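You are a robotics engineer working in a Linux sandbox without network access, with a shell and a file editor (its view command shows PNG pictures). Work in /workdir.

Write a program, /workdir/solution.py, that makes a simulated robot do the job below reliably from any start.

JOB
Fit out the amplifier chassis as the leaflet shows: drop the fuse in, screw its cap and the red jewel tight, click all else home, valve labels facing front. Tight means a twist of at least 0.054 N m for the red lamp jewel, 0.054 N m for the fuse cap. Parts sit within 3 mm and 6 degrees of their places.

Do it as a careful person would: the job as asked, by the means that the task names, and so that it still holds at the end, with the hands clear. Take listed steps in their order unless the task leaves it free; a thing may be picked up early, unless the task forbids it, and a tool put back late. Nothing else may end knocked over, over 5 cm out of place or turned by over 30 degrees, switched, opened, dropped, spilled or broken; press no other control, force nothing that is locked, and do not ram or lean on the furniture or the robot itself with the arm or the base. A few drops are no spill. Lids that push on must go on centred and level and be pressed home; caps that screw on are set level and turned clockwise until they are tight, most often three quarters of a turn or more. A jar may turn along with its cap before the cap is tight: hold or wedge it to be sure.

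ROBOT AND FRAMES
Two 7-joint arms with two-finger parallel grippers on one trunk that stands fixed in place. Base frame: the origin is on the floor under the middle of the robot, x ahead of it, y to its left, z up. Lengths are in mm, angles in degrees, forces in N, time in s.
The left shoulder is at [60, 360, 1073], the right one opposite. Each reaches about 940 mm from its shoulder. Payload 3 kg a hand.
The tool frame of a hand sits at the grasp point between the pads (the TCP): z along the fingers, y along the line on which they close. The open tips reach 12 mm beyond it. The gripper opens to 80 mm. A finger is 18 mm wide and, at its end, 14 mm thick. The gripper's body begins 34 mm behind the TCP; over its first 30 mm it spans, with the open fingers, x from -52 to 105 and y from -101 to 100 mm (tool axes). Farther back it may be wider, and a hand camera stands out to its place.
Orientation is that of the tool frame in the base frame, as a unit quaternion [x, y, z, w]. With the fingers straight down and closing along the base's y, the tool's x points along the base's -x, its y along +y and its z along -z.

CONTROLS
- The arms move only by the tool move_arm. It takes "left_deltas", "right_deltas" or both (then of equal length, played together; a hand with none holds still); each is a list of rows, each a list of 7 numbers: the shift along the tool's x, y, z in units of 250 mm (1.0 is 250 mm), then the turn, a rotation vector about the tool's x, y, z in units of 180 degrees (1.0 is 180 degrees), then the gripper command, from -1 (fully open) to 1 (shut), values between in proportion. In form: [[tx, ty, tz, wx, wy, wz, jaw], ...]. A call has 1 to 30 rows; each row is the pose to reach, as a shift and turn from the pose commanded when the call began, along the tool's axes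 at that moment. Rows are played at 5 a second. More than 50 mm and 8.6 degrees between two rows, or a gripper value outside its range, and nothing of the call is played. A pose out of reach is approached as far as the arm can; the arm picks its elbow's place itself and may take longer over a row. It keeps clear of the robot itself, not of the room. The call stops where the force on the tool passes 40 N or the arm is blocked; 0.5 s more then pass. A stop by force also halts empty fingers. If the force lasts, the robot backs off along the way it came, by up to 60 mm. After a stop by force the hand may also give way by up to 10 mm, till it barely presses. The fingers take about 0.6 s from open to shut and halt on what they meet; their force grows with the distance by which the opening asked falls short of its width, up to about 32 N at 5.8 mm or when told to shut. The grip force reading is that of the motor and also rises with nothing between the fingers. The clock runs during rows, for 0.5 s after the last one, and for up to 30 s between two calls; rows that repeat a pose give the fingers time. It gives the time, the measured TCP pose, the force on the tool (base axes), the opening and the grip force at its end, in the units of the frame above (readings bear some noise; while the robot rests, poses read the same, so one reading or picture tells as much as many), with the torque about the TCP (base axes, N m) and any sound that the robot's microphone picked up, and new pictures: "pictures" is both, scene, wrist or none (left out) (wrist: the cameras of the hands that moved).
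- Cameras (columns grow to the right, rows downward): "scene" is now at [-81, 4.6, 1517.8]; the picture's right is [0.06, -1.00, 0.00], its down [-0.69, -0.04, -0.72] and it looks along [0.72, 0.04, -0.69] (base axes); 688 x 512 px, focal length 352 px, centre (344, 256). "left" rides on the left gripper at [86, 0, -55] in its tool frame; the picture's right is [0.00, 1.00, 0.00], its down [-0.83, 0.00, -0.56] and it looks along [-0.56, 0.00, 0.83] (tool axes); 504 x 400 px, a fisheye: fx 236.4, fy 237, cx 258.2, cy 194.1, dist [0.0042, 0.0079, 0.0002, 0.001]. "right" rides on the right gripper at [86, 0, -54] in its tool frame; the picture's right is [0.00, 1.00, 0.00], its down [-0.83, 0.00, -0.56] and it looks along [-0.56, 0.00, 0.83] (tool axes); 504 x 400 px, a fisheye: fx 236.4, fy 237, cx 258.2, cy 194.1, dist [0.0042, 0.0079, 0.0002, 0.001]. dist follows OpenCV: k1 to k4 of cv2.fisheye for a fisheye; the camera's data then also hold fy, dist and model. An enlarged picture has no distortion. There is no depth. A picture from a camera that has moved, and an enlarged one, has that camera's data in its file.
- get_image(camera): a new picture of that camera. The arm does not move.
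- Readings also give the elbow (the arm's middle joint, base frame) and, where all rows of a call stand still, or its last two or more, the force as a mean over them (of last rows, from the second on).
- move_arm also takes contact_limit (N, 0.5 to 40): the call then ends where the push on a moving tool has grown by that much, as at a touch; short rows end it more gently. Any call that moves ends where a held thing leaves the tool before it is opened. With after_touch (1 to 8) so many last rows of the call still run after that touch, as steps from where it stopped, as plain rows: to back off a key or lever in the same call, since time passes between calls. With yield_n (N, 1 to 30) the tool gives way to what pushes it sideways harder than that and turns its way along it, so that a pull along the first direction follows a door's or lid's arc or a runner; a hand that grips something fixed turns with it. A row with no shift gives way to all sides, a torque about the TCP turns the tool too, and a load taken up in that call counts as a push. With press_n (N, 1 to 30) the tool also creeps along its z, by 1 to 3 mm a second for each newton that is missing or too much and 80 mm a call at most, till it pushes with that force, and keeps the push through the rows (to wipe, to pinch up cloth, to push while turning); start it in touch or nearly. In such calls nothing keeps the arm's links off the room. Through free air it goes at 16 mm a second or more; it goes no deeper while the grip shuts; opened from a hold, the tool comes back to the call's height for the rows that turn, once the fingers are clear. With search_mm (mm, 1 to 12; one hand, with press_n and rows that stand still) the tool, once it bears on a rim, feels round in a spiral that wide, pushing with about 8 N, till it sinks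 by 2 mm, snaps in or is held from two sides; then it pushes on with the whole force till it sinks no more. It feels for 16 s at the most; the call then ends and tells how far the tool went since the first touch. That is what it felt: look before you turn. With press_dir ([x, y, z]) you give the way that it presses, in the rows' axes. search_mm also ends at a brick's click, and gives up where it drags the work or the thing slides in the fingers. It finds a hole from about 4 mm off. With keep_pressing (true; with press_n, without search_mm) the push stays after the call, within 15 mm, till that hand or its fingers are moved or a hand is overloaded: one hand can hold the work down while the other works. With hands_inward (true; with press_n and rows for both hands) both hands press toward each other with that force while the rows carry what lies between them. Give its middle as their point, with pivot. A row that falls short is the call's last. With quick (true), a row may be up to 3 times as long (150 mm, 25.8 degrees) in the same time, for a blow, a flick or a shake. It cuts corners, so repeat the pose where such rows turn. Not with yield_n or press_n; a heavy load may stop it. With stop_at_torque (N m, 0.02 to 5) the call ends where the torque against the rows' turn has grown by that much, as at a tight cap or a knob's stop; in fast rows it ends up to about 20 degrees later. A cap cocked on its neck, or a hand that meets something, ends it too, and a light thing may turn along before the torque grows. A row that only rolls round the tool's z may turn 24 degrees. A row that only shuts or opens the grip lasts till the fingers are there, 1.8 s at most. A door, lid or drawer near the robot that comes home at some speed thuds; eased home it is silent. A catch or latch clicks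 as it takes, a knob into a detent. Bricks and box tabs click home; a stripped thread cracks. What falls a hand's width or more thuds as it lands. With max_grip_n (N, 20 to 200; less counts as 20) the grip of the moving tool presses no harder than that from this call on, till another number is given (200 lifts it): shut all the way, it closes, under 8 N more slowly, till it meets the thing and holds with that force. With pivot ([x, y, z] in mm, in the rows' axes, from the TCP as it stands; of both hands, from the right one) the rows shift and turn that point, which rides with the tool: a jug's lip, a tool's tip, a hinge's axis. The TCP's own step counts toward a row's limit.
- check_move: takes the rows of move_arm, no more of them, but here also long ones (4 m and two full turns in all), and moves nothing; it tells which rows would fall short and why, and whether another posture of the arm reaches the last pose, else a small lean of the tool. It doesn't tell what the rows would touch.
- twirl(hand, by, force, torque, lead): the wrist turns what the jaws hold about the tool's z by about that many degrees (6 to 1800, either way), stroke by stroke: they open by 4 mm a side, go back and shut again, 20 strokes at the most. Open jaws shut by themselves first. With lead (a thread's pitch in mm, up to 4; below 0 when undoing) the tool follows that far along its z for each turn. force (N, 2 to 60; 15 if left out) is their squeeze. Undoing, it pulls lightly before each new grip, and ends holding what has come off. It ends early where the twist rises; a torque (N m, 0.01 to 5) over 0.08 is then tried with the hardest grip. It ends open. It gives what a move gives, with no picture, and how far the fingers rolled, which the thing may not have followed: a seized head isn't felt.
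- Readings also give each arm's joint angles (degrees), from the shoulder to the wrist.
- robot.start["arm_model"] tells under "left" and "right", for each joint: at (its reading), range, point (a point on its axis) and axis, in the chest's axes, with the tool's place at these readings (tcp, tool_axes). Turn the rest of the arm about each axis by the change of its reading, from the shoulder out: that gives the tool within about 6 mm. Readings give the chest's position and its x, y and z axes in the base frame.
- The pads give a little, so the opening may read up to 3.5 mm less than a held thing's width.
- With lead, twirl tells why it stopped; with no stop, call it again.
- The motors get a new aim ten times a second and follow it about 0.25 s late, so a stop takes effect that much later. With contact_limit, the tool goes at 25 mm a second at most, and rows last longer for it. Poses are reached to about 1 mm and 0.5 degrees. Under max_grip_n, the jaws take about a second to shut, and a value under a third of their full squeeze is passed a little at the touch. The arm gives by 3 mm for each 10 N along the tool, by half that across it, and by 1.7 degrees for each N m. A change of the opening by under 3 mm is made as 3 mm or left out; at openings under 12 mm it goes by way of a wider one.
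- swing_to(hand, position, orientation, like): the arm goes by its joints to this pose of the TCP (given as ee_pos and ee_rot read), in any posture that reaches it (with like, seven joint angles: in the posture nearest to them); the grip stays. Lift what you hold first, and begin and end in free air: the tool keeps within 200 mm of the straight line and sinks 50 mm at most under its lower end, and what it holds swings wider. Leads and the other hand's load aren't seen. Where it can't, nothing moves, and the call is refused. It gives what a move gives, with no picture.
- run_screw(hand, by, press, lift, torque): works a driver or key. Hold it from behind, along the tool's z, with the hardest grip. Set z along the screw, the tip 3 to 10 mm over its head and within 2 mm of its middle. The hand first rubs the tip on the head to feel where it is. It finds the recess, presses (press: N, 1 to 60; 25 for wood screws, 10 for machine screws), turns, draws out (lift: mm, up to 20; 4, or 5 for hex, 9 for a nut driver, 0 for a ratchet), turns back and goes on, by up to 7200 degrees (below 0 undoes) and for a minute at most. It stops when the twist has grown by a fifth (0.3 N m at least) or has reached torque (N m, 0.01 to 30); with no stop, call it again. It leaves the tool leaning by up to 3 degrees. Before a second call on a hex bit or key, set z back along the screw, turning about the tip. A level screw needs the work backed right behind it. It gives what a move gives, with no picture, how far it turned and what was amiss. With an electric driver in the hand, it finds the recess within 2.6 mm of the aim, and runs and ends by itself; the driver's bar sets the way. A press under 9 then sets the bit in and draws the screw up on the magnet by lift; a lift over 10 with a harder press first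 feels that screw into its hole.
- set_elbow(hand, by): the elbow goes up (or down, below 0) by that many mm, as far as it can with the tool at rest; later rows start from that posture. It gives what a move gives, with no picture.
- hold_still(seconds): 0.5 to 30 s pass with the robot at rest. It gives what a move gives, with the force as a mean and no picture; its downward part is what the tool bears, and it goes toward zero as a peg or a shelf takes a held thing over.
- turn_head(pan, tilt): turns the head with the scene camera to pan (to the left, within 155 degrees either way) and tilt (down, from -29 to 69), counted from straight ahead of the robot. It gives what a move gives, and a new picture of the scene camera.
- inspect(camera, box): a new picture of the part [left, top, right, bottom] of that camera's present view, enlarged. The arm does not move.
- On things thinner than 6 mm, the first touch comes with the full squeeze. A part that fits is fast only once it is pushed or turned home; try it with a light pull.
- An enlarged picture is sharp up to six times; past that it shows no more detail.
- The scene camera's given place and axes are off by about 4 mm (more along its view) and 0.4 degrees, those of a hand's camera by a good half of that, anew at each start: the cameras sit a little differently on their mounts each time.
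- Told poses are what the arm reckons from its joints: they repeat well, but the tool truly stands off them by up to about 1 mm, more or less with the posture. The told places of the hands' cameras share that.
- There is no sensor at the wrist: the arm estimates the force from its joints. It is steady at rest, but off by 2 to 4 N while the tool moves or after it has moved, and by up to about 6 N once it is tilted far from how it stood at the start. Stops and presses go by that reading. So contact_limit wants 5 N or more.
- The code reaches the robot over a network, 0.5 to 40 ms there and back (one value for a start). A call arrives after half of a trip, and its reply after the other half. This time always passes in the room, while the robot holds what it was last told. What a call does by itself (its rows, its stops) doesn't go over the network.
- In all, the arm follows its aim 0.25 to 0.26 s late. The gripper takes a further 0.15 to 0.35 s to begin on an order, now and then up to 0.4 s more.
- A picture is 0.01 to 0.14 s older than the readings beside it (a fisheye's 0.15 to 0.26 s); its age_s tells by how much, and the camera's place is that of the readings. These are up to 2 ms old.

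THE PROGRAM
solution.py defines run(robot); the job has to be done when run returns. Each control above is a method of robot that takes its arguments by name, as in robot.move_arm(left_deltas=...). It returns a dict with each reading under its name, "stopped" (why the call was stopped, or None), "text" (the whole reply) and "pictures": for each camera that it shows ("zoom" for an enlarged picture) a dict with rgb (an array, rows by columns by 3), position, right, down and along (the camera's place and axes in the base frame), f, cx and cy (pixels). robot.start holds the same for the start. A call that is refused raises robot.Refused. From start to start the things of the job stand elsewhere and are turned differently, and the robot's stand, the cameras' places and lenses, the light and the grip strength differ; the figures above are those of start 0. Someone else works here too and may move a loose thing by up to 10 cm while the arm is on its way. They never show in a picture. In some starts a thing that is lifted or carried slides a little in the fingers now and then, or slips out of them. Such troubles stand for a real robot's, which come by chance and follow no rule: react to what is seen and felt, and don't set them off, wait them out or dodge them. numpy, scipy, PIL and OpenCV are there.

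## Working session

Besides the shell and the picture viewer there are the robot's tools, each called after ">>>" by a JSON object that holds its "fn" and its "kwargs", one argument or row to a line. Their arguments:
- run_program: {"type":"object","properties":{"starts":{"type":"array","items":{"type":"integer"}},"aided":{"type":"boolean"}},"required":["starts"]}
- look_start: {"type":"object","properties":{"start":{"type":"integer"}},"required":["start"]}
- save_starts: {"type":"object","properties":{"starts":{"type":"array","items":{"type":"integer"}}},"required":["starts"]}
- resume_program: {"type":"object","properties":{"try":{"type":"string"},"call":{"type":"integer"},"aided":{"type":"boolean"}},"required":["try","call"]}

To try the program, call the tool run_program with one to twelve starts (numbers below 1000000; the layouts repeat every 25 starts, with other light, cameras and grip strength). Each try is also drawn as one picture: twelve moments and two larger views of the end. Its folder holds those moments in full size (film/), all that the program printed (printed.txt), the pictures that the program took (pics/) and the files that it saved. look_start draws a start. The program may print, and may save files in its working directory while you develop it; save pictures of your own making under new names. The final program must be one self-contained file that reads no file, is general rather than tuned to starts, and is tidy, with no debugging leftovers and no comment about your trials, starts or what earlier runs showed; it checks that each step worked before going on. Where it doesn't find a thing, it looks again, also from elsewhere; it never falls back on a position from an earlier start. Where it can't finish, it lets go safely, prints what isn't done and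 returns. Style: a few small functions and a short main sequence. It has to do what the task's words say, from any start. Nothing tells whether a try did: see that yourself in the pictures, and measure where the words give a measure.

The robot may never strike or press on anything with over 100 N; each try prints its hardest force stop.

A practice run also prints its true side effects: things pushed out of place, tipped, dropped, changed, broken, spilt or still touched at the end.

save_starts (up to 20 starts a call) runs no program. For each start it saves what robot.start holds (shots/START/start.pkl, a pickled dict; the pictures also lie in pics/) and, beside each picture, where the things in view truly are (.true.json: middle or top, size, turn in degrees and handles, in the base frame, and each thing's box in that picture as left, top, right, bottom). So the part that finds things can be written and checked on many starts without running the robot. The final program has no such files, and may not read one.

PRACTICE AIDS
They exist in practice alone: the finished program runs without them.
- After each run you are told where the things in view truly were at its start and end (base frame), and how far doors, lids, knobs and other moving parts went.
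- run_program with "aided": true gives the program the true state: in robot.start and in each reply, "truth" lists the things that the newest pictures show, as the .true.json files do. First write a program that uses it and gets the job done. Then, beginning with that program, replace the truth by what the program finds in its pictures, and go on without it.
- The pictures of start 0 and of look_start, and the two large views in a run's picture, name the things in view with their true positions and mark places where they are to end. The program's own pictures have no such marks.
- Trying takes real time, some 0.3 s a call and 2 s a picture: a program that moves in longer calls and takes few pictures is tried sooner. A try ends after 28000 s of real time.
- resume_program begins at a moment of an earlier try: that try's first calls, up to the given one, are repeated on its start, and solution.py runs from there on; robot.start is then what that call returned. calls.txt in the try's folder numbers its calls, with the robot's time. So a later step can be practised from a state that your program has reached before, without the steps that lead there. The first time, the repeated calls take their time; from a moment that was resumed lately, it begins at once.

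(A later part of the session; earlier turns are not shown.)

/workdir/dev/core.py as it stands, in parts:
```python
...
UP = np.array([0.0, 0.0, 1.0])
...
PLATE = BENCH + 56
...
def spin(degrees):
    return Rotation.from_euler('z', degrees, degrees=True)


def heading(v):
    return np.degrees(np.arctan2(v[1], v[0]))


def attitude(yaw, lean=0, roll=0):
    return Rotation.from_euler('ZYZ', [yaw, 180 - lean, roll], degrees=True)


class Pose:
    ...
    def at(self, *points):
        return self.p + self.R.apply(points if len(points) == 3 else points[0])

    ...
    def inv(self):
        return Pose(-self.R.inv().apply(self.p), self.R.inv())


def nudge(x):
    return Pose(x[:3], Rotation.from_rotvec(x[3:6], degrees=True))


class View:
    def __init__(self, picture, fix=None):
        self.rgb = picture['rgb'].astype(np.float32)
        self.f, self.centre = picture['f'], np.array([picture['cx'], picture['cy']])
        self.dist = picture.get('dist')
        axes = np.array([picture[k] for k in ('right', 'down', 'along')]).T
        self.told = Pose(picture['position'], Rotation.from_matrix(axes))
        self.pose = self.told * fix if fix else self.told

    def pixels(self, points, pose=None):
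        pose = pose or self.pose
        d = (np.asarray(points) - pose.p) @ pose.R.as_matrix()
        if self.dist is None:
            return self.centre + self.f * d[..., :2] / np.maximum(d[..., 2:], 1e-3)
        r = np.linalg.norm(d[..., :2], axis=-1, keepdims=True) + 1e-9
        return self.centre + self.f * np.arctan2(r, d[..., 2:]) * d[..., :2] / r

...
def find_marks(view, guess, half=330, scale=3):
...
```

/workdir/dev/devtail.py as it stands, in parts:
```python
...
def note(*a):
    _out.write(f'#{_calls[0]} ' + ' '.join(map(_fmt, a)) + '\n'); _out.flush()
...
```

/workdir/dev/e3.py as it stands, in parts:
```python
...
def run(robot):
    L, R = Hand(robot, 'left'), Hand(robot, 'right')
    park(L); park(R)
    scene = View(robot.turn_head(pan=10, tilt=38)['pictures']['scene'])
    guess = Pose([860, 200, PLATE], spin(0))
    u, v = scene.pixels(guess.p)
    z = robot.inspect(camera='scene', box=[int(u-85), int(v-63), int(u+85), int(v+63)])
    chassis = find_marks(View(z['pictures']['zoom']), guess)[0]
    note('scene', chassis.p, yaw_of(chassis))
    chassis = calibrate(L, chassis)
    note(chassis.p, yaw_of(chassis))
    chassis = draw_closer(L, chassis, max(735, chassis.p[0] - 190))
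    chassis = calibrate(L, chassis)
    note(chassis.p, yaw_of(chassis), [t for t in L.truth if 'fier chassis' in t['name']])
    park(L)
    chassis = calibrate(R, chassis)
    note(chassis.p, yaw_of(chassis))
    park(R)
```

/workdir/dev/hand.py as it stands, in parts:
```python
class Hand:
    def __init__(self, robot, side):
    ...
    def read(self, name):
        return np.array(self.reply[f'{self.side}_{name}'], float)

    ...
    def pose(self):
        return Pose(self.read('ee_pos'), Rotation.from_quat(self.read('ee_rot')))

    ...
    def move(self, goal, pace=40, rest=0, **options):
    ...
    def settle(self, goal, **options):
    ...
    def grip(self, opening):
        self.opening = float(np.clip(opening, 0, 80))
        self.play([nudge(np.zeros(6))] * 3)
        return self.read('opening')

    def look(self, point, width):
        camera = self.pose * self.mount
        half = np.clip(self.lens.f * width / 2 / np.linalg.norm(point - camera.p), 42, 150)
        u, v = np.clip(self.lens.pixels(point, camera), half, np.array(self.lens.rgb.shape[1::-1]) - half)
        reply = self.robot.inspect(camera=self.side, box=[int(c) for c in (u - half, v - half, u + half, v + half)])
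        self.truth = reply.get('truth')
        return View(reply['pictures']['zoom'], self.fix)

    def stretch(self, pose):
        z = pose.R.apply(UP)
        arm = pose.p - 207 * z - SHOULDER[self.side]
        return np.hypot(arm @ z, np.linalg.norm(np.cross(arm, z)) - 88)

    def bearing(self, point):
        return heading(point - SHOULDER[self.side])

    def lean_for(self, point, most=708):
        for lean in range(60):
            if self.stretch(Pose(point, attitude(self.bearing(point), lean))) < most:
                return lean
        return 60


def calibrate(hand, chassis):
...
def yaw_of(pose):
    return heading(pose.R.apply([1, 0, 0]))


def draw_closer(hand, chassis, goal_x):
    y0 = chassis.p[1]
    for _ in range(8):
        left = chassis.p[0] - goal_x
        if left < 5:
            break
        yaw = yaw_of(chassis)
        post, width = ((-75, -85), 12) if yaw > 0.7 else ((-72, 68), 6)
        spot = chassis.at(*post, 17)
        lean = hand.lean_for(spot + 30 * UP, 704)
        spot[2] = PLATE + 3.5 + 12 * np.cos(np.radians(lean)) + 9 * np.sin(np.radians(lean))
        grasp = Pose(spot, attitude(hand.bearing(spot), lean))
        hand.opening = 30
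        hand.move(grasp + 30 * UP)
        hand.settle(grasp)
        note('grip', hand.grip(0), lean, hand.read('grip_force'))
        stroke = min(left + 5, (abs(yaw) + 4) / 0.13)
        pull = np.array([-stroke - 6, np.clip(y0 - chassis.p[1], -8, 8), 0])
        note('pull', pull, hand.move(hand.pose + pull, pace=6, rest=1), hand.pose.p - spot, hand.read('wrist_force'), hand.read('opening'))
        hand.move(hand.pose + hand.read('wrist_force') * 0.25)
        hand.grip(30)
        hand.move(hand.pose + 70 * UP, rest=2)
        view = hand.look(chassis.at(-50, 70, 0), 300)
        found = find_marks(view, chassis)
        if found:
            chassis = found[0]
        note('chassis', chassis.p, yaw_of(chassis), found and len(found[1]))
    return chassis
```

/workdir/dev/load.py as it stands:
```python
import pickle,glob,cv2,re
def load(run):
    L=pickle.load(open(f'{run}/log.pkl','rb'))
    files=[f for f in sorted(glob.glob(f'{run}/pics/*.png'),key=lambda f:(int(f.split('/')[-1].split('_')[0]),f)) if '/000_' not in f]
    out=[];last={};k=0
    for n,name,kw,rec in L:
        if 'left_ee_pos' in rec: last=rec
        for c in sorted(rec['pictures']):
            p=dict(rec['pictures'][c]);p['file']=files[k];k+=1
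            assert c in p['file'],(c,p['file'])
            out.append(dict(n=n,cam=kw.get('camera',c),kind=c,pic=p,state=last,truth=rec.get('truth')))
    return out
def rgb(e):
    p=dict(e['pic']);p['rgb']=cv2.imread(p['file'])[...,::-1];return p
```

```bash
cd /workdir; cat > dev/t3.py <<'EOF'
import sys;sys.path.insert(0,'dev')
from core import *
from load import *
np.set_printoptions(precision=2,suppress=True,linewidth=200)
E=load(sys.argv[1])
for side in ('left','right'):
    S=[]
    for e in E:
        if e['cam']==side and e['state']:
            p=dict(e['pic']);p['rgb']=np.zeros((2,2,3));v=View(p)
            tool=Pose(e['state'][side+'_ee_pos'],Rotation.from_quat(e['state'][side+'_ee_rot']))
            S.append((e['n'],tool,v.told,e['kind']))
            m=tool.inv()*v.told
            print(e['n'],e['kind'],tool.p,tool.R.as_euler('ZYZ',degrees=True),m.p,m.R.as_euler('xyz',degrees=True),e['pic'].get('age_s'))
    f=lambda x:np.concatenate([t.at(x[:3])+x[3:]-c.p for _,t,c,_ in S])
    r=least_squares(f,np.zeros(6));print(side,r.x,r.fun.reshape(-1,3).std(0))
EOF
python3 dev/t3.py runs/010_start16; python3 - <<'EOF'
import pickle
d=pickle.load(open('/workdir/shots/16/start.pkl','rb'))
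print({k:v for k,v in d['pictures']['left'].items() if k!='rgb'})
print(d['left_ee_pos'],d['left_ee_rot'])
L=pickle.load(open('/workdir/runs/010_start16/log.pkl','rb'))
for n,name,kw,rec in L[:18]:
    print(n,name,kw,rec.get('left_ee_pos'),rec.get('left_ee_rot'),rec.get('time_s'))
EOF
```

```text
13 zoom [816.9 239.7 965.8] [ -0.65 179.59 -66.73] [ 87.21  -0.95 -56.14] [-34.19  -0.02  90.  ] 0.243
15 zoom [816.9 239.1 966.1] [148.96 179.74 157.91] [ 85.43  -1.47 -55.95] [-34.25  -0.    90.05] 0.233
17 zoom [817.4 239.5 966.1] [-132.08  179.89  -47.92] [ 83.63   0.23 -56.01] [-34.16   0.05  90.11] 0.237
27 zoom [818.2 235.5 881.7] [-11.6  178.15  -2.65] [ 85.4   -1.35 -56.08] [-34.33  -0.04  90.12] 0.239
37 zoom [813.1 235.  881.5] [-17.23 178.94  -7.83] [ 85.32  -1.56 -56.16] [-34.22   0.04  90.08] 0.241
47 zoom [810.3  80.  882.4] [-19.15 169.3    0.63] [ 84.65  -1.46 -56.09] [-34.25  -0.03  90.03] 0.245
57 zoom [820.4  82.1 890.9] [-17.75 168.99   2.16] [ 84.57  -1.47 -55.88] [-34.27   0.02  90.01] 0.24
67 zoom [807.7 234.2 881.7] [ 175.36  179.89 -175.36] [ 85.26  -1.68 -56.23] [-34.29   0.06  90.  ] 0.231
77 zoom [801.   80.6 881.6] [-17.67 171.2    2.68] [ 84.4   -1.73 -55.66] [-34.29  -0.02  90.04] 0.236
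87 zoom [801.2 233.9 881.3] [ 175.24  179.77 -175.24] [ 85.33  -1.61 -56.16] [-34.24   0.01  89.98] 0.23
97 zoom [797.7  79.5 881.1] [-19.24 172.1    0.86] [ 84.76  -1.48 -55.89] [-34.27  -0.02  90.06] 0.235
99 zoom [816.7 239.7 966.1] [ 32.88 179.89 -32.88] [ 87.13  -0.95 -56.15] [-34.2    0.04  89.97] 0.222
101 zoom [816.9 240.7 966.2] [ 40.58 179.84  49.42] [ 85.37  -1.42 -56.36] [-34.21  -0.07  90.  ] 0.239
103 zoom [817.3 240.4 965.8] [-87.   179.68  -3.  ] [ 83.86  -0.12 -56.27] [-34.24   0.09  90.02] 0.212
left [ 85.7    0.09 -53.9    0.15  -1.75   2.22] [0.13 0.16 0.14]
3 right [ 631.6 -244.9 1064.3] [ -0. 180.   0.] [ 86.1   1.1 -55.7] [-34.24   0.02  90.07] 0.236
110 zoom [672.7  97.1 965.9] [ 22.11 179.59 -89.49] [ 84.51  -0.06 -55.81] [-34.24  -0.02  90.07] 0.236
112 zoom [672.1  96.6 966.1] [108.36 179.89  71.64] [ 85.11   1.37 -55.95] [-34.16   0.01  90.1 ] 0.23
114 zoom [671.7  97.6 966.3] [-109.09  179.89  -70.91] [ 86.37   0.91 -55.66] [-34.18  -0.02  90.1 ] 0.22
right [ 85.58   0.25 -21.88  -0.33   1.01  33.9 ] [0.12 0.1  0.11]
{'position': array([ 415.3,  259.6, 1084.8]), 'right': array([ 5.0e-04,  1.0e+00, -1.4e-03]), 'down': array([8.272e-01, 4.000e-04, 5.619e-01]), 'along': array([ 0.5619, -0.0015, -0.8272]), 'f': 236.4, 'cx': 258.2, 'cy': 194.1, 'fy': 237.0, 'dist': array([0.0042, 0.0079, 0.0002, 0.001 ]), 'model': 'fisheye', 'age_s': 0.226}
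[500.9, 261.3, 1029.0] [0.0, 1.0, -0.001, -0.001]
1 get_image {'camera': 'left'} None None None
2 hold_still {'seconds': 0.5} [500.9, 261.3, 1029.0] [0.0, 1.0, -0.001, -0.001] 1.1
3 get_image {'camera': 'right'} None None None
4 hold_still {'seconds': 0.5} [500.9, 261.3, 1029.0] [0.0, 1.0, -0.001, -0.001] 2.1
5 move_arm {} [466.7, 487.4, 1062.9] [0.0, 1.0, -0.002, 0.0] 3.8
6 move_arm {} [450.2, 600.6, 1080.3] [0.002, 1.0, 0.001, -0.001] 4.9
7 move_arm {} [449.9, 599.7, 1080.6] [0.001, 1.0, 0.003, -0.001] 7.3
8 turn_head {'pan': 10, 'tilt': 38} [450.0, 599.7, 1080.5] [0.001, 1.0, 0.003, -0.001] 8.4
9 inspect {'camera': 'scene', 'box': [254, 190, 424, 316]} None None None
10 move_arm {} [607.9, 444.7, 1031.5] [-0.247, 0.969, 0.002, 0.001] 10.5
11 move_arm {} [764.8, 290.3, 982.9] [-0.472, 0.882, 0.001, -0.002] 12.2
12 move_arm {} [816.9, 239.7, 965.8] [-0.545, 0.838, -0.002, 0.003] 13.9
13 inspect {'camera': 'left', 'box': [45, 16, 317, 288]} None None None
14 move_arm {} [816.9, 239.1, 966.1] [0.078, 0.997, 0.001, -0.002] 17.5
15 inspect {'camera': 'left', 'box': [128, 82, 377, 332]} None None None
16 move_arm {} [817.4, 239.5, 966.1] [0.67, 0.742, -0.001, 0.0] 21.1
17 inspect {'camera': 'left', 'box': [200, 32, 466, 298]} None None None
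18 move_arm {} [848.6, 235.5, 842.6] [0.077, 0.997, -0.002, 0.017] 23.9<sys>:0: UserWarning: Gimbal lock detected. Setting third angle to zero since it is not possible to uniquely determine all angles.
```

```bash
cd /workdir; cat > dev/t4.py <<'EOF'
import sys;sys.path.insert(0,'dev')
from core import *
import pickle
np.set_printoptions(precision=2,suppress=True,linewidth=200)
for s in range(0,25,2):
    d=pickle.load(open(f'shots/{s}/start.pkl','rb'));o=[]
    for side in('left','right'):
        tool=Pose(d[side+'_ee_pos'],Rotation.from_quat(d[side+'_ee_rot']))
        m=tool.inv()*View(d['pictures'][side]).told
        o+=[m.p,m.R.as_euler('xyz',degrees=True),d['pictures'][side]['f']]
    print(s,*o)
EOF
python3 dev/t4.py
```

```text
0 [ 84.7  -0.9 -55.4] [-34.19   0.06  89.97] 236.4 [ 86.4   0.2 -55.1] [-34.18   0.04  89.96] 236.4
2 [ 86.3  -1.2 -56. ] [-34.2   -0.06  90.09] 236.4 [ 85.4   1.  -55.3] [-34.16  -0.05  90.11] 236.4
4 [ 85.5   1.  -55.2] [-34.13   0.03  89.81] 236.4 [ 85.6  -0.6 -55.1] [-34.17  -0.    89.85] 236.4
6 [ 84.4   -0.73 -55.8 ] [-34.25   0.05  89.99] 236.4 [ 86.5   0.3 -55.6] [-34.28   0.01  90.04] 236.4
8 [ 86.3  -1.5 -56. ] [-34.24   0.07  89.93] 236.4 [ 85.     0.69 -55.6 ] [-34.26   0.13  89.91] 236.4
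10 [ 84.9    1.27 -55.6 ] [-34.21   0.01  90.09] 236.4 [ 85.9   -0.93 -55.5 ] [-34.17  -0.03  90.03] 236.4
12 [ 86.9  -0.2 -55.4] [-34.23  -0.    89.94] 236.4 [ 84.9   0.3 -55.5] [-34.23  -0.01  89.97] 236.4
14 [ 86.5   -1.07 -55.6 ] [-34.18   0.05  89.88] 236.4 [ 85.2   0.6 -55.3] [-34.24   0.05  89.91] 236.4
16 [ 85.71  -1.81 -55.63] [-34.3    0.03  90.03] 236.4 [ 86.1   1.1 -55.8] [-34.24   0.02  90.07] 236.4
18 [ 84.7   0.6 -55.1] [-34.25   0.01  90.03] 236.4 [ 86.3  -0.6 -55.3] [-34.25   0.01  90.02] 236.4
20 [ 85.2  -1.3 -55.6] [-34.18  -0.04  90.02] 236.4 [ 85.8    0.77 -55.5 ] [-34.22  -0.03  90.09] 236.4
22 [ 84.3   -0.03 -55.6 ] [-34.14  -0.01  90.  ] 236.4 [ 86.5   0.  -55.5] [-34.14   0.08  89.92] 236.4
24 [ 87.3    0.67 -56.1 ] [-34.23  -0.05  89.99] 236.4 [ 84.3   0.1 -55.6] [-34.2   -0.05  89.91] 236.4
```

```bash
cd /workdir; cat > dev/t2.py <<'EOF'
import sys;sys.path.insert(0,'dev')
from core import *
from load import *
import warnings;warnings.simplefilter('ignore')
np.set_printoptions(precision=2,suppress=True,linewidth=200)
E=load('runs/010_start16')
M=Pose([85.7,0,-55],Rotation.from_euler('xyz',[-34.2,0,90],degrees=True))
for ns,ch in (((13,15,17),(920,167)),((99,101,103),(898,166)),((97,99,101,103),(898,166)),((110,112,114),(898,166))):
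    chassis=Pose([*ch,PLATE],spin(0));S=[]
    for e in E:
        if e['n'] in ns:
            v=View(rgb(e));f=find_marks(v,chassis)
            side=e['cam'];tool=Pose(e['state'][side+'_ee_pos'],Rotation.from_quat(e['state'][side+'_ee_rot']))
            if f: S.append((v,*f,tool))
    placed=lambda x:Pose(chassis.p+[x[6],x[7],0],chassis.R*spin(x[8]))
    for mode in range(3):
      def misfit(x):
        er=[]
        for v,_,m,px,tool in S:
            cam=[v.told,tool*M,Pose((tool*M).p,v.told.R)][mode]
            er.append((v.pixels(placed(x).at(m),cam*nudge(x))-px).ravel()/v.f*1500)
        return np.concatenate(er+[x[:3]/2,x[3:6]/.25])
      r=least_squares(misfit,np.zeros(9),loss='soft_l1');print(mode,r.x,placed(r.x).p,np.median(abs(r.fun)).round(2))
EOF
python3 dev/t2.py
```

```text
0 [ 0.93 -0.    2.91 -0.27 -0.11  0.41 -0.39 -0.12 -0.26] [919.61 166.88 796.  ] 0.7
1 [ 1.21  1.03  2.05 -0.17 -0.07  0.17 -0.35  2.25  0.02] [919.65 169.25 796.  ] 0.69
2 [ 1.15  1.51  2.18 -0.06 -0.01  0.08 -0.22  2.34  0.  ] [919.78 169.34 796.  ] 0.78
0 [ 0.84 -0.79  2.98 -0.43 -0.04  0.09  0.15 -0.34  1.45] [898.15 165.66 796.  ] 0.72
1 [ 1.68  0.04  1.88 -0.43 -0.17  0.05 -0.03  1.56  1.41] [897.97 167.56 796.  ] 0.98
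2 [ 0.44  0.44  2.   -0.33  0.06  0.12  0.04  1.35  1.44] [898.04 167.35 796.  ] 0.54
0 [ 0.67  0.37  2.64 -0.2  -0.06  0.34 -0.07 -0.66  1.22] [897.93 165.34 796.  ] 0.85
1 [ 1.4   0.57  1.74 -0.32 -0.21  0.49 -0.5   1.    1.01] [897.5 167.  796. ] 1.1
2 [ 0.83  0.91  1.8  -0.24 -0.11  0.39 -0.3   0.93  1.14] [897.7  166.93 796.  ] 0.72
0 [ 1.77  0.21  4.63 -0.06 -0.02 -0.05 -0.41  3.54  1.53] [897.59 169.54 796.  ] 0.29
1 [ 1.95  0.78  4.27 -0.07 -0.03 -0.06 -0.02  2.89  1.64] [897.98 168.89 796.  ] 0.3
2 [ 2.03  0.79  4.16 -0.1  -0.03 -0.06  0.03  2.42  1.55] [898.03 168.42 796.  ] 0.3
```

```bash
cd /workdir; python3 - <<'EOF'
import re
s=open('dev/core.py').read()
s=s.replace('''    def __init__(self, picture, fix=None):
        self.rgb = picture['rgb'].astype(np.float32)
        self.f, self.centre = picture['f'], np.array([picture['cx'], picture['cy']])
        self.dist = picture.get('dist')
        axes = np.array([picture[k] for k in ('right', 'down', 'along')]).T
        self.told = Pose(picture['position'], Rotation.from_matrix(axes))
        self.pose = self.told * fix if fix else self.told
''','''    def __init__(self, picture, place=None, fix=None):
        self.rgb = picture['rgb'].astype(np.float32)
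        self.f, self.centre = picture['f'], np.array([picture['cx'], picture['cy']])
        self.dist = picture.get('dist')
        axes = np.array([picture[k] for k in ('right', 'down', 'along')]).T
        self.told = Pose(picture['position'] if place is None else place, Rotation.from_matrix(axes))
        self.pose = self.told * fix if fix else self.told
''')
open('dev/core.py','w').write(s)
s=open('dev/hand.py').read()
s=s.replace("return View(reply['pictures']['zoom'], self.fix)","return View(reply['pictures']['zoom'], camera.p, self.fix)")
s=s.replace('''    def lean_for(self, point, most=708):
        for lean in range(60):
            if self.stretch(Pose(point, attitude(self.bearing(point), lean))) < most:
''','''    def lean_for(self, point, most=708, yaw=None):
        for lean in range(60):
            if self.stretch(Pose(point, attitude(self.bearing(point) if yaw is None else yaw, lean))) < most:
''')
s=s[:s.index('def draw_closer')]
s+='''def draw_closer(hand, chassis, goal_x):
    hand.opening = 80
    for _ in range(14):
        above = chassis.at(-130, 80, 120)
        hand.move(Pose(above, attitude(0, hand.lean_for(above, 700, 0), 90)), rest=2)
        found = find_marks(hand.look(chassis.at(-40, 70, 0), 200), chassis)
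        if found:
            chassis = found[0]
        left, yaw = chassis.p[0] - goal_x, yaw_of(chassis)
        note('chassis', chassis.p, yaw, found and len(found[1]))
        if left < 5:
            break
        post, radius, rate = ((-75, -85), 7, 0.28) if yaw > 0 else ((-72, 68), 3, 0.2)
        behind = chassis.at(*post, 5) + [radius + 6, 0, 0]
        lean = hand.lean_for(behind + [-40, 0, 40], 704, 0)
        hook = Pose(behind, attitude(0, lean, 90)) * Pose([0, -40, -12], spin(0))
        hand.move(hook + 35 * UP)
        hand.settle(hook)
        stroke = min(left, (abs(yaw) + min(4, left * 0.05)) / rate)
        note('pull', stroke, lean, hand.move(hand.pose + [-stroke - 10, 0, 0], pace=6, rest=2), hand.pose.p - hook.p, hand.read('wrist_force'))
        hand.move(hand.pose + [6, 0, 0], pace=3)
        note(hand.read('wrist_force'))
        hand.move(hand.pose + 40 * UP)
    return chassis
'''
open('dev/hand.py','w').write(s)
s=open('dev/e3.py').read()
s=s.replace('''    chassis = calibrate(L, chassis)
    note(chassis.p, yaw_of(chassis))
    chassis = draw''','''    chassis = draw''')
open('dev/e3.py','w').write(s)
EOF
cat dev/core.py dev/hand.py dev/e3.py dev/devtail.py > solution.py; cat dev/e3.py; python3 dev/tab.py 2>/dev/null | head -40
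```

```text
def park(hand):
    hand.opening = 80
    hand.move(Pose([450, 600 if hand.side == 'left' else -400, 1080], attitude(0)))

def run(robot):
    L, R = Hand(robot, 'left'), Hand(robot, 'right')
    park(L); park(R)
    scene = View(robot.turn_head(pan=10, tilt=38)['pictures']['scene'])
    guess = Pose([860, 200, PLATE], spin(0))
    u, v = scene.pixels(guess.p)
    z = robot.inspect(camera='scene', box=[int(u-85), int(v-63), int(u+85), int(v+63)])
    chassis = find_marks(View(z['pictures']['zoom']), guess)[0]
    note('scene', chassis.p, yaw_of(chassis))
    chassis = draw_closer(L, chassis, max(735, chassis.p[0] - 190))
    chassis = calibrate(L, chassis)
    note(chassis.p, yaw_of(chassis), [t for t in L.truth if 'fier chassis' in t['name']])
    park(L)
    chassis = calibrate(R, chassis)
    note(chassis.p, yaw_of(chassis))
    park(R)
0 tray [ 748. -115.] 0.0 | ampl(48,-127,748,196) ampl(-48,22,754,0) blue(67,40,777,0) blue(67,-40,777,0) fuse(-48,-30,758,0) red (-96,-4,758,0) scre(0,64,776,0) scre(0,0,776,0) scre(0,-64,776,0)
      rack [768. 501.] -1.0 | blac(1,124,802,0) blac(1,62,802,0) rect(0,0,808,0) smal(-84,124,776,0) smal(-84,63,776,0) smal(-85,1,776,0) set()
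1 tray [ 703. -113.] -1.0 | ampl(79,-126,748,-26) ampl(-47,21,754,0) blue(67,40,777,0) blue(68,-40,777,0) fuse(-47,-31,758,0) red (-96,-5,758,0) scre(-0,64,776,0) scre(0,0,776,0) scre(0,-64,776,0)
      rack [741. 511.] 7.0 | blac(0,124,802,0) blac(-1,62,802,0) rect(0,0,808,0) smal(-86,123,776,0) smal(-85,62,776,0) smal(-86,-1,776,0) set()
2 tray [ 735. -178.] 0.0 | ampl(-93,68,754,0) ampl(-48,22,754,0) blue(67,39,777,0) blue(67,-41,777,0) fuse(-48,-30,758,0) red (-96,-4,758,0) scre(0,64,776,0) scre(0,0,776,0) scre(0,-64,776,0)
      rack [786. 447.] 0.0 | blac(1,124,802,0) blac(0,62,802,0) rect(0,0,808,0) smal(-84,124,776,0) smal(-85,62,776,0) smal(-85,0,776,0) set()
3 tray [ 688. -172.] -2.0 | ampl(-92,69,754,0) ampl(-48,22,754,0) blue(67,39,777,0) blue(66,-41,777,0) fuse(-48,-30,758,0) red (-96,-3,758,0) scre(-0,64,776,0) scre(0,0,776,0) scre(-1,-64,776,0)
      rack [729. 450.] -3.0 | blac(-0,124,802,0) blac(-0,62,802,0) rect(0,0,808,0) smal(-86,124,776,0) smal(-85,62,776,0) smal(-85,-0,776,0) set()
4 tray [ 741. -166.] -1.0 | ampl(-92,68,754,0) ampl(-47,22,754,0) blue(67,39,777,0) blue(67,-41,777,0) cart(-83,-63,762,0) fuse(-47,-30,758,0) red (-96,-4,758,0) scre(1,64,776,0) scre(0,0,776,0) scre(0,-64,776,0)
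      rack [764. 450.] -3.0 | blac(-1,124,802,0) blac(-1,62,802,0) rect(0,0,808,0) smal(-87,124,776,0) smal(-86,62,776,0) smal(-85,-0,776,0) set()
5 tray [ 775. -189.] -1.0 | ampl(-93,68,754,0) ampl(-48,22,754,0) blue(66,40,777,0) blue(67,-40,777,0) fuse(-48,-30,758,0) red (-96,-4,758,0) scre(-0,64,776,0) scre(0,0,776,0) scre(-1,-64,776,0)
      rack [809. 463.] -2.0 | blac(-0,124,802,0) blac(-0,62,802,0) rect(0,0,808,0) smal(-85,124,776,0) smal(-85,62,776,0) smal(-85,0,776,0) set()
6 tray [ 905. -119.] 188.0 | ampl(287,-113,754,-188) ampl(249,-61,754,-188) blue(133,-63,777,-188) blue(144,16,777,-188) fuse(256,-10,758,-188) red (300,-42,758,-188) scre(196,-96,776,-188) scre(0,0,755,0) scre(213,31,776,-188)
      rack [731. 502.] 0.0 | blac(0,124,802,0) blac(0,62,802,0) rect(0,0,808,0) smal(-85,125,776,0) smal(-85,63,776,0) smal(-85,1,776,0) set()
7 tray [ 701. -125.] 0.0 | ampl(-92,69,754,0) ampl(-47,22,754,0) blue(68,40,777,0) blue(67,-40,777,0) fuse(-48,-30,758,0) red (-96,-3,758,0) scre(1,64,776,0) scre(0,0,776,0) scre(0,-64,776,0)
      rack [732. 517.] 4.0 | blac(-0,124,802,0) blac(0,62,802,0) rect(0,0,808,0) smal(-86,124,776,0) smal(-85,62,776,0) smal(-84,-0,776,0) set()
8 tray [ 679. -164.] -4.0 | ampl(-94,68,754,0) ampl(-49,22,754,0) blue(66,41,777,0) blue(67,-39,777,0) fuse(-48,-30,758,0) red (-96,-5,758,0) scre(-0,64,776,0) scre(0,0,776,0) scre(0,-64,776,0)
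      rack [735. 461.] -2.0 | blac(-0,124,802,0) blac(-0,62,802,0) rect(0,0,808,0) smal(-85,124,776,0) smal(-85,62,776,0) smal(-85,0,776,0) set()
9 tray [ 709. -187.] 1.0 | ampl(-93,68,754,0) ampl(-48,22,754,0) blue(68,39,777,0) blue(67,-41,777,0) cart(-83,-64,762,0) fuse(-49,-30,758,0) red (-96,-4,758,0) scre(0,64,776,0) scre(0,0,776,0) scre(-0,-64,776,0)
      rack [720. 455.] 3.0 | blac(-1,123,802,0) blac(-1,62,802,0) rect(0,0,808,0) smal(-86,124,776,0) smal(-86,62,776,0) smal(-85,-1,776,0) set()
10 tray [ 713. -127.] 0.0 | ampl(-93,68,754,0) ampl(-48,22,754,0) blue(67,40,777,0) blue(67,-40,777,0) fuse(-48,-30,758,0) red (-96,-4,758,0) scre(0,64,776,0) scre(0,0,776,0) scre(0,-64,776,0)
      rack [730. 490.] 1.0 | blac(-1,124,802,0) blac(-1,62,802,0) rect(0,0,808,0) smal(-86,124,776,0) smal(-86,62,776,0) smal(-85,-1,776,0) set()
11 tray [ 681. -172.] -2.0 | ampl(-93,68,754,0) ampl(-48,21,754,0) blue(67,39,777,0) blue(67,-41,777,0) cart(-83,-64,762,0) fuse(-48,-31,758,0) red (-96,-4,758,0) scre(-0,63,776,0) scre(0,0,776,0) scre(0,-64,776,0)
      rack [743. 438.] -4.0 | blac(-1,124,802,0) blac(-0,62,802,0) rect(0,0,808,0) smal(-86,123,776,0) smal(-85,61,776,0) smal(-85,-1,776,0) set()
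12 tray [ 703. -129.] 2.0 | ampl(-146,49,748,113) ampl(-48,22,754,0) blue(67,40,777,0) blue(68,-40,777,0) fuse(-48,-30,758,0) red (-96,-5,758,0) scre(0,64,776,0) scre(0,0,776,0) scre(-144,-88,755,6)
      rack [726. 504.] -3.0 | blac(-0,124,802,0) blac(-0,62,802,0) rect(0,0,808,0) smal(-86,124,776,0) smal(-85,62,776,0) smal(-85,-0,776,0) set()
13 tray [ 683. -167.] -1.0 | ampl(-93,68,754,0) ampl(-47,22,754,0) blue(67,40,777,0) blue(67,-40,777,0) fuse(-47,-30,758,0) red (-96,-4,758,0) scre(-0,64,776,0) scre(0,0,776,0) scre(0,-64,776,0)
      rack [714. 450.] -10.0 | blac(0,124,802,0) blac(0,62,802,0) rect(0,0,808,0) smal(-85,124,776,0) smal(-85,62,776,0) smal(-85,0,776,0) set()
14 tray [ 768. -180.] 0.0 | ampl(-93,67,754,0) ampl(-48,21,754,0) blue(67,40,777,0) blue(68,-40,777,0) fuse(-47,-31,758,0) red (-95,-5,758,0) scre(0,64,776,0) scre(0,0,776,0) scre(1,-64,776,0)
      rack [793. 453.] 6.0 | blac(1,124,802,0) blac(1,62,802,0) rect(0,0,808,0) smal(-84,125,776,0) smal(-85,62,776,0) smal(-84,-0,776,0) set()
15 tray [ 714. -125.] 4.0 | ampl(-93,68,754,0) ampl(-48,22,754,0) blue(67,39,777,0) blue(67,-40,777,0) fuse(-48,-30,758,0) red (-96,-4,758,0) scre(0,64,776,0) scre(0,0,776,0) scre(1,-64,776,0)
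      rack [717. 503.] -2.0 | blac(1,124,802,0) blac(-0,62,802,0) rect(0,0,808,0) smal(-84,124,776,0) smal(-85,62,776,0) smal(-85,0,776,0) set()
16 tray [ 800. -173.] -2.0 | ampl(-92,69,754,0) ampl(-48,22,754,0) blue(67,39,777,0) blue(66,-41,777,0) fuse(-48,-30,758,0) red (-96,-3,758,0) scre(-0,64,776,0) scre(0,0,776,0) scre(-1,-64,776,0)
      rack [816. 440.] -5.0 | blac(-1,124,802,0) blac(-0,62,802,0) rect(0,0,808,0) smal(-86,124,776,0) smal(-86,62,776,0) smal(-85,-0,776,0) set()
17 tray [ 820. -172.] 1.0 | ampl(-93,69,754,0) ampl(-48,22,754,0) blue(68,39,777,0) blue(67,-41,777,0) fuse(-49,-30,758,0) red (-96,-3,758,0) scre(0,64,776,0) scre(0,0,776,0) scre(-0,-64,776,0)
      rack [816. 449.] -4.0 | blac(1,123,802,0) blac(1,62,802,0) rect(0,0,808,0) smal(-84,124,776,0) smal(-85,62,776,0) smal(-85,0,776,0) set()
18 tray [722. -70.] -2.0 | ampl(-93,69,754,0) ampl(-49,22,754,0) blue(67,40,777,0) blue(66,-40,777,0) fuse(-48,-30,758,0) red (-96,-3,758,0) scre(-0,64,776,0) scre(0,0,776,0) scre(-1,-64,776,0)
      rack [795. 557.] 4.0 | blac(-0,124,802,0) blac(-1,62,802,0) rect(0,0,808,0) smal(-86,124,776,0) smal(-85,62,776,0) smal(-85,-0,776,0) set()
19 tray [ 712. -126.] -2.0 | ampl(-93,68,754,0) ampl(-48,21,754,0) blue(67,40,777,0) blue(67,-40,777,0) fuse(-48,-30,758,0) red (-96,-4,758,0) scre(-0,64,776,0) scre(0,0,776,0) scre(0,-64,776,0)
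      rack [744. 489.] -2.0 | blac(-0,124,802,0) blac(-0,62,802,0) rect(0,0,808,0) smal(-85,124,776,0) smal(-85,62,776,0) smal(-85,0,776,0) set()
```

>>> {"fn": "run_program", "kwargs": {
  "starts": [16],
  "aided": true
}}

```text
start 16: the program ran to its end; ended at 192 s after 157 calls; force stops 0; side effects: kit chassis was pushed out of place; picture: runs/011_start16/film.png
truly, at the start (base frame, mm): small valve middle [741.0, 571.0, 776.0], turned -95.0 degrees; small valve middle [736.0, 509.0, 776.0], turned -95.0 degrees; small valve middle [731.0, 447.0, 776.0], turned -95.0 degrees; black based valve middle [826.0, 564.0, 802.0], turned -95.0 degrees; black based valve middle [821.0, 502.0, 802.0], turned -95.0 degrees; rectifier valve middle [816.0, 440.0, 808.0], turned -95.0 degrees; screening can middle [802.0, -109.0, 776.0], turned -92.0 degrees; screening can middle [800.0, -173.0, 776.0], turned -92.0 degrees; screening can middle [797.0, -237.0, 776.0], turned -92.0 degrees; blue smoothing capacitor middle [868.0, -136.0, 777.0], turned -92.0 degrees; blue smoothing capacitor middle [865.0, -216.0, 777.0], turned -92.0 degrees; amplifier knob middle [710.0, -101.0, 754.0], turned -92.0 degrees; amplifier knob middle [753.0, -149.0, 754.0], turned -92.0 degrees; red lamp jewel middle [704.0, -173.0, 758.0], turned -92.0 degrees; fuse cap middle [751.0, -201.0, 758.0], turned -92.0 degrees; chassis parts tray middle [792.0, -173.0, 749.0], turned -92.0 degrees
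truly, at the end (base frame, mm): small valve middle [741.0, 571.0, 776.0], turned -95.0 degrees; small valve middle [736.0, 509.0, 776.0], turned -95.0 degrees; small valve middle [731.0, 447.0, 776.0], turned -95.0 degrees; black based valve middle [826.0, 564.0, 802.0], turned -95.0 degrees; black based valve middle [821.0, 502.0, 802.0], turned -95.0 degrees; rectifier valve middle [816.0, 440.0, 808.0], turned -95.0 degrees; screening can middle [802.0, -109.0, 776.0], turned -92.0 degrees; screening can middle [800.0, -173.0, 776.0], turned -92.0 degrees; screening can middle [797.0, -237.0, 776.0], turned -92.0 degrees; blue smoothing capacitor middle [868.0, -136.0, 777.0], turned -92.0 degrees; blue smoothing capacitor middle [865.0, -216.0, 777.0], turned -92.0 degrees; amplifier knob middle [710.0, -101.0, 754.0], turned -92.0 degrees; amplifier knob middle [753.0, -149.0, 754.0], turned -92.0 degrees; red lamp jewel middle [704.0, -173.0, 758.0], turned -92.0 degrees; fuse cap middle [751.0, -201.0, 758.0], turned -92.0 degrees; hand microphone middle [534.0, 619.0, 774.0], turned 94.0 degrees
```

```bash
cd /workdir; cut -c1-220 runs/011_start16/notes.txt
```

```text
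#1    > get_image taken
#3    > get_image taken
#9 scene [926.39 158.36 796] 0.09
#13 chassis [918.21 171.24 796] 0.06 27
#18 pull 14.51 4 None [-20.77 0.74 8.52] [3.3 4.2 10.9]
#19 [-6.9 1.6 10.8]
#22 chassis [912.08 170.74 796] -1.10 27
#27 pull 25.50 0 None [-35.7 0.49 0.4] [-1 -0.4 0.6]
#28 [-11.2 0.6 2.2]
#31 chassis [904.83 171.33 796] -0.17 27
#36 pull 20.85 0 None [-26.84 0.56 5.1] [3.9 0.7 6.1]
#37 [-9.8 2.3 8.2]
#40 chassis [898.88 171.96 796] 0.51 27
#45 pull 16.12 0 None [-21.84 0.91 9.1] [3.9 3.6 10.3]
#46 [-6.8 2.5 12.9]
#49 chassis [891.86 171.49 796] -0.81 27
#54 pull 24.07 0 None [-31.34 0.1 5.3] [4.9 1.3 4.4]
#55 [-12.3 2.3 9.9]
#58 chassis [883.22 172.41 796] 0.22 27
#63 pull 15.06 0 None [-21.54 0.57 8.7] [3.9 2.7 10.5]
#64 [-5.5 3.5 13.1]
#67 chassis [877.37 172.34 796] -0.88 27
#72 pull 24.40 0 None [-31.02 0.67 5.5] [6.4 0.1 7.6]
#73 [-11.1 2.4 11.4]
#76 chassis [867.92 173.05 796] 0.17 27
#81 pull 14.88 0 None [-20.57 0.87 8.7] [4.2 2.5 10.5]
#82 [-6.3 3.2 15.3]
#85 chassis [861.84 173.25 796] -0.97 27
#90 pull 24.87 0 None [-35 0.23 0.4] [0.2 -0.6 -0.3]
#91 [-7.5 0.4 -0.5]
#94 chassis [855.6 173.01 796] -0.25 27
#99 pull 21.26 0 None [-28.69 0.27 5] [5.7 2.2 5.4]
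#100 [-9.5 3.7 8.7]
#103 chassis [849.37 173.48 796] 0.50 27
#108 pull 16.07 0 None [-21.61 0.36 8.8] [5.7 1.7 11.5]
#109 [-6.1 4.3 13.7]
#112 chassis [843.67 173.88 796] -0.56 27
#117 pull 22.78 0 None [-29.53 0.43 5.5] [5.8 2.5 6.3]
#118 [-12.4 3 13.1]
#121 chassis [834.08 174.44 796] 0.42 27
#126 pull 15.77 0 None [-21.2 0.9 8.8] [5.3 2.7 12.3]
#127 [-6.8 4.1 13.6]
#130 chassis [828.93 173.84 796] -0.76 27
#135 pull 23.79 0 None [-29.73 1.11 5.5] [5.4 2 5.9]
#136 [-10.4 3.1 11]
#139 calib left -75 ([825.07 169.76 796] 27)
#141 calib left 0 ([820.79 170.23 796] 26)
#143 calib left 75 ([820.1 174.16 796] 28)
#143 fix [2.07 0.12 2.46 -0.24 0.14 0.24 -5.85 -1.42 0.73] res 0.47
#143 [823.08 172.42 796] -0.03 ({'name': 'amplifier chassis', 'centre': [823.0, 173.0, 803.0], 'size': [420.0, 210.0, 127.0], 'yaw': -90.0, 'tilt': 0, 'foot_top_z': [740.0, 867.0]})
#150 calib right -75 None
#152 calib right 0 ([824.03 173.55 796] 23)
#154 calib right 75 ([823.11 176.31 796] 23)
#154 fix [1.03 0.2 5.13 -0.12 -0.04 -0.06 0.15 0.89 0.22] res 0.34
#154 [823.23 173.31 796] 0.20
```

View /workdir/runs/011_start16/film.png

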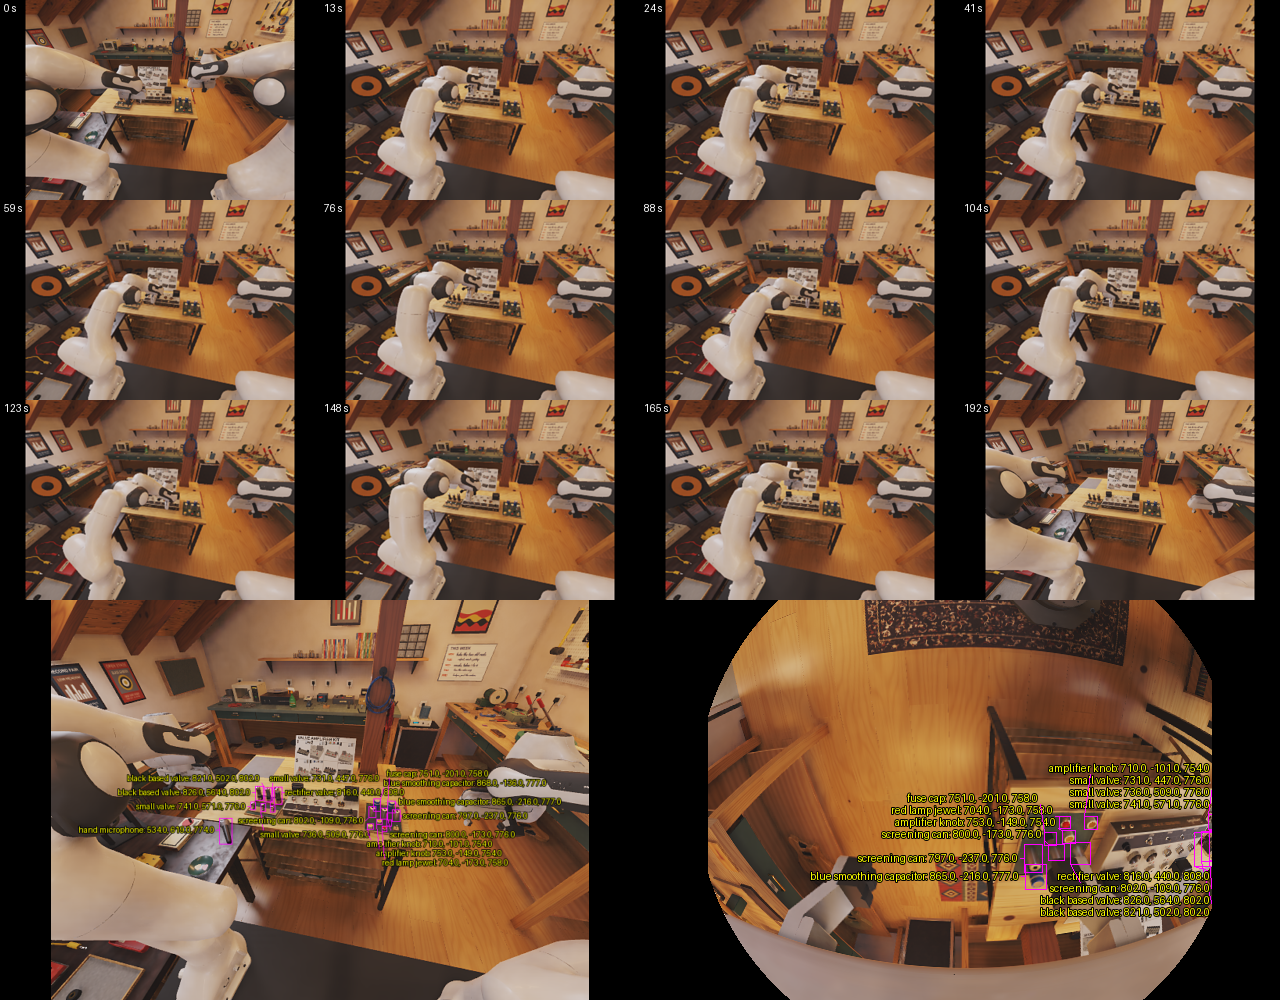

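```bash
cd /workdir; python3 - <<'EOF'
import pickle
d=pickle.load(open('shots/16/start.pkl','rb'))
for s in('left','right'):
    m=d['arm_model'][s]
    print(s,m.keys() if isinstance(m,dict) else type(m))
    print(m)
s=open('dev/core.py').read()
s=s.replace('''def attitude(yaw, lean=0, roll=0):
    return Rotation.from_euler('ZYZ', [yaw, 180 - lean, roll], degrees=True)
''','''def attitude(twist, lean=0, bearing=0):
    return Rotation.from_euler('ZYZ', [bearing, 180 - lean, bearing - twist], degrees=True)
''')
open('dev/core.py','w').write(s)
s=open('dev/hand.py').read()
s=s[:s.index('    def lean_for')]
s+='''    def lean_for(self, point, most=706):
        for lean in range(60):
            if self.stretch(Pose(point, attitude(0, lean, self.bearing(point)))) < most:
                return lean
        return 60

    def reaching(self, point, twist, lean=None):
        return Pose(point, attitude(twist, self.lean_for(point) if lean is None else lean, self.bearing(point)))


def calibrate(hand, chassis):
    above = chassis.at(-40, 70, 170)
    while hand.lean_for(above, 690):
        above += spin(hand.bearing(above)).apply([-10, 0, 0])
    sights = []
    for roll in (-75, 0, 75):
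        hand.move(Pose(above, attitude(hand.bearing(above) + roll)), rest=4)
        view = hand.look(chassis.at(-25, 60, 0), 250)
        found = find_marks(view, chassis)
        note('calib', hand.side, roll, found and (found[0].p, len(found[1])))
        if found:
            sights.append((view, *found))

    def placed(x):
        return Pose(chassis.p + [x[6], x[7], 0], chassis.R * spin(x[8]))

    def misfit(x):
        errors = [(view.pixels(placed(x).at(marks), view.told * nudge(x)) - pixels).ravel() / view.f * 1500
                  for view, _, marks, pixels in sights]
        return np.concatenate(errors + [x[:3] / 2, x[3:6] / 0.25])

    fit = least_squares(misfit, np.zeros(9), loss='soft_l1')
    note('fix', fit.x, 'res', np.median(abs(fit.fun)))
    hand.fix = nudge(fit.x)
    return placed(fit.x)


def yaw_of(pose):
    return heading(pose.R.apply([1, 0, 0]))


def draw_closer(hand, chassis, goal_x):
    hand.opening = 36
    y0 = None
    for _ in range(14):
        hand.move(hand.reaching(chassis.at(-120, 80, 120), -90), rest=2)
        found = find_marks(hand.look(chassis.at(-40, 70, 0), 200), chassis)
        if found:
            chassis = found[0]
        y0 = y0 or chassis.p[1]
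        left, yaw = chassis.p[0] - goal_x, yaw_of(chassis)
        note('chassis', chassis.p, yaw, found and len(found[1]))
        if left < 5:
            break
        post, radius, rate = ((-75, -85), 7, 0.28) if yaw > 0 else ((-72, 68), 3, 0.2)
        spot = chassis.at(*post, 16)
        lean = hand.lean_for(spot + 35 * UP)
        grasp = hand.reaching(spot + UP * (14 + radius) * np.sin(np.radians(lean)), -90, lean)
        hand.move(grasp + 35 * UP)
        hand.settle(grasp)
        note('grip', hand.grip(0), lean)
        stroke = min(left, (abs(yaw) + min(4, left * 0.05)) / rate)
        start = hand.pose
        note('pull', stroke, hand.move(start + [-stroke - 7, np.clip(y0 - chassis.p[1], -5, 5), 0], pace=6, rest=2), hand.pose.p - start.p, hand.read('wrist_force'), hand.read('opening'))
        hand.move(hand.pose + [3, 0, 0], pace=3)
        note(hand.read('wrist_force'))
        hand.grip(36)
        hand.move(hand.pose + 40 * UP)
    return chassis
'''
open('dev/hand.py','w').write(s)
EOF
cat dev/core.py dev/hand.py dev/e3.py dev/devtail.py > solution.py
```

```text
left dict_keys(['at', 'range', 'point', 'axis', 'slides', 'tcp', 'tool_axes'])
{'at': [6.93, -13.5, 5.55, 140.18, 1.71, 53.31, 11.32], 'range': [[-164.0, 164.0], [-99.0, 99.0], [-164.0, 164.0], [6.0, 174.0], [-164.0, 164.0], [-33.0, 179.0], [-209.0, 119.0]], 'point': [[60.0, 360.0, 0.0], [60.0, 360.0, 0.0], [-13.2, 368.9, 307.3], [65.1, 351.3, 326.4], [414.7, 278.7, 162.9], [414.7, 278.7, 162.9], [500.9, 261.4, 55.8]], 'axis': [[0.0, 0.0, -1.0], [0.1206, 0.9927, 0.0], [0.2317, -0.0281, -0.9724], [0.2134, 0.9767, 0.0226], [-0.7857, 0.1579, 0.5981], [0.196, 0.9806, -0.0013], [0.0011, 0.0011, 1.0]], 'slides': [False, False, False, False, False, False, False], 'tcp': [500.8, 261.2, -44.2], 'tool_axes':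 [[-1.0, -0.0002, 0.0011], [-0.0002, 1.0, -0.0011], [-0.0011, -0.0011, -1.0]]}
right dict_keys(['at', 'range', 'point', 'axis', 'slides', 'tcp', 'tool_axes'])
{'at': [6.55, 6.37, 5.0, 111.55, -0.6, 62.11, 11.83], 'range': [[-164.0, 164.0], [-99.0, 99.0], [-164.0, 164.0], [6.0, 174.0], [-164.0, 164.0], [-33.0, 179.0], [-209.0, 119.0]], 'point': [[60.0, -360.0, 0.0], [60.0, -360.0, 0.0], [94.8, -356.0, 314.0], [175.2, -339.5, 304.9], [545.3, -263.1, 198.2], [545.3, -263.1, 198.2], [631.5, -245.0, 91.2]], 'axis': [[0.0, 0.0, 1.0], [-0.1141, 0.9935, 0.0], [0.1102, 0.0127, 0.9938], [-0.1997, 0.9798, 0.0097], [0.8651, 0.1809, -0.4678], [-0.2045, 0.9789, 0.0004], [0.0, 0.0004, -1.0]], 'slides': [False, False, False, False, False, False, False], 'tcp': [631.5, -245.0, -8.8], 'tool_axes': [[-1.0, 0.0006, 0.0], [0.0006, 1.0, 0.0004], [0.0, 0.0004, -1.0]]}
```

>>> {"fn": "run_program", "kwargs": {
  "starts": [16],
  "aided": true
}}

```text
start 16: the program ran to its end; ended at 229 s after 182 calls; force stops 1, the hardest at 40 N; side effects: none; picture: runs/012_start16/film.png
truly, at the start (base frame, mm): small valve middle [741.0, 571.0, 776.0], turned -95.0 degrees; small valve middle [736.0, 509.0, 776.0], turned -95.0 degrees; small valve middle [731.0, 447.0, 776.0], turned -95.0 degrees; black based valve middle [826.0, 564.0, 802.0], turned -95.0 degrees; black based valve middle [821.0, 502.0, 802.0], turned -95.0 degrees; rectifier valve middle [816.0, 440.0, 808.0], turned -95.0 degrees; screening can middle [802.0, -109.0, 776.0], turned -92.0 degrees; screening can middle [800.0, -173.0, 776.0], turned -92.0 degrees; screening can middle [797.0, -237.0, 776.0], turned -92.0 degrees; blue smoothing capacitor middle [868.0, -136.0, 777.0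], turned -92.0 degrees; blue smoothing capacitor middle [865.0, -216.0, 777.0], turned -92.0 degrees; amplifier knob middle [710.0, -101.0, 754.0], turned -92.0 degrees; amplifier knob middle [753.0, -149.0, 754.0], turned -92.0 degrees; red lamp jewel middle [704.0, -173.0, 758.0], turned -92.0 degrees; fuse cap middle [751.0, -201.0, 758.0], turned -92.0 degrees; chassis parts tray middle [792.0, -173.0, 749.0], turned -92.0 degrees
truly, at the end (base frame, mm): small valve middle [741.0, 571.0, 776.0], turned -95.0 degrees; small valve middle [736.0, 509.0, 776.0], turned -95.0 degrees; small valve middle [731.0, 447.0, 776.0], turned -95.0 degrees; black based valve middle [826.0, 564.0, 802.0], turned -95.0 degrees; black based valve middle [821.0, 502.0, 802.0], turned -95.0 degrees; rectifier valve middle [816.0, 440.0, 808.0], turned -95.0 degrees; screening can middle [802.0, -109.0, 776.0], turned -92.0 degrees; screening can middle [800.0, -173.0, 776.0], turned -92.0 degrees; screening can middle [797.0, -237.0, 776.0], turned -92.0 degrees; blue smoothing capacitor middle [868.0, -136.0, 777.0], turned -92.0 degrees; blue smoothing capacitor middle [865.0, -216.0, 777.0], turned -92.0 degrees; amplifier knob middle [710.0, -101.0, 754.0], turned -92.0 degrees; amplifier knob middle [753.0, -149.0, 754.0], turned -92.0 degrees; red lamp jewel middle [704.0, -173.0, 758.0], turned -92.0 degrees; fuse cap middle [751.0, -201.0, 758.0], turned -92.0 degrees; hand microphone middle [534.0, 619.0, 774.0], turned 94.0 degrees
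```

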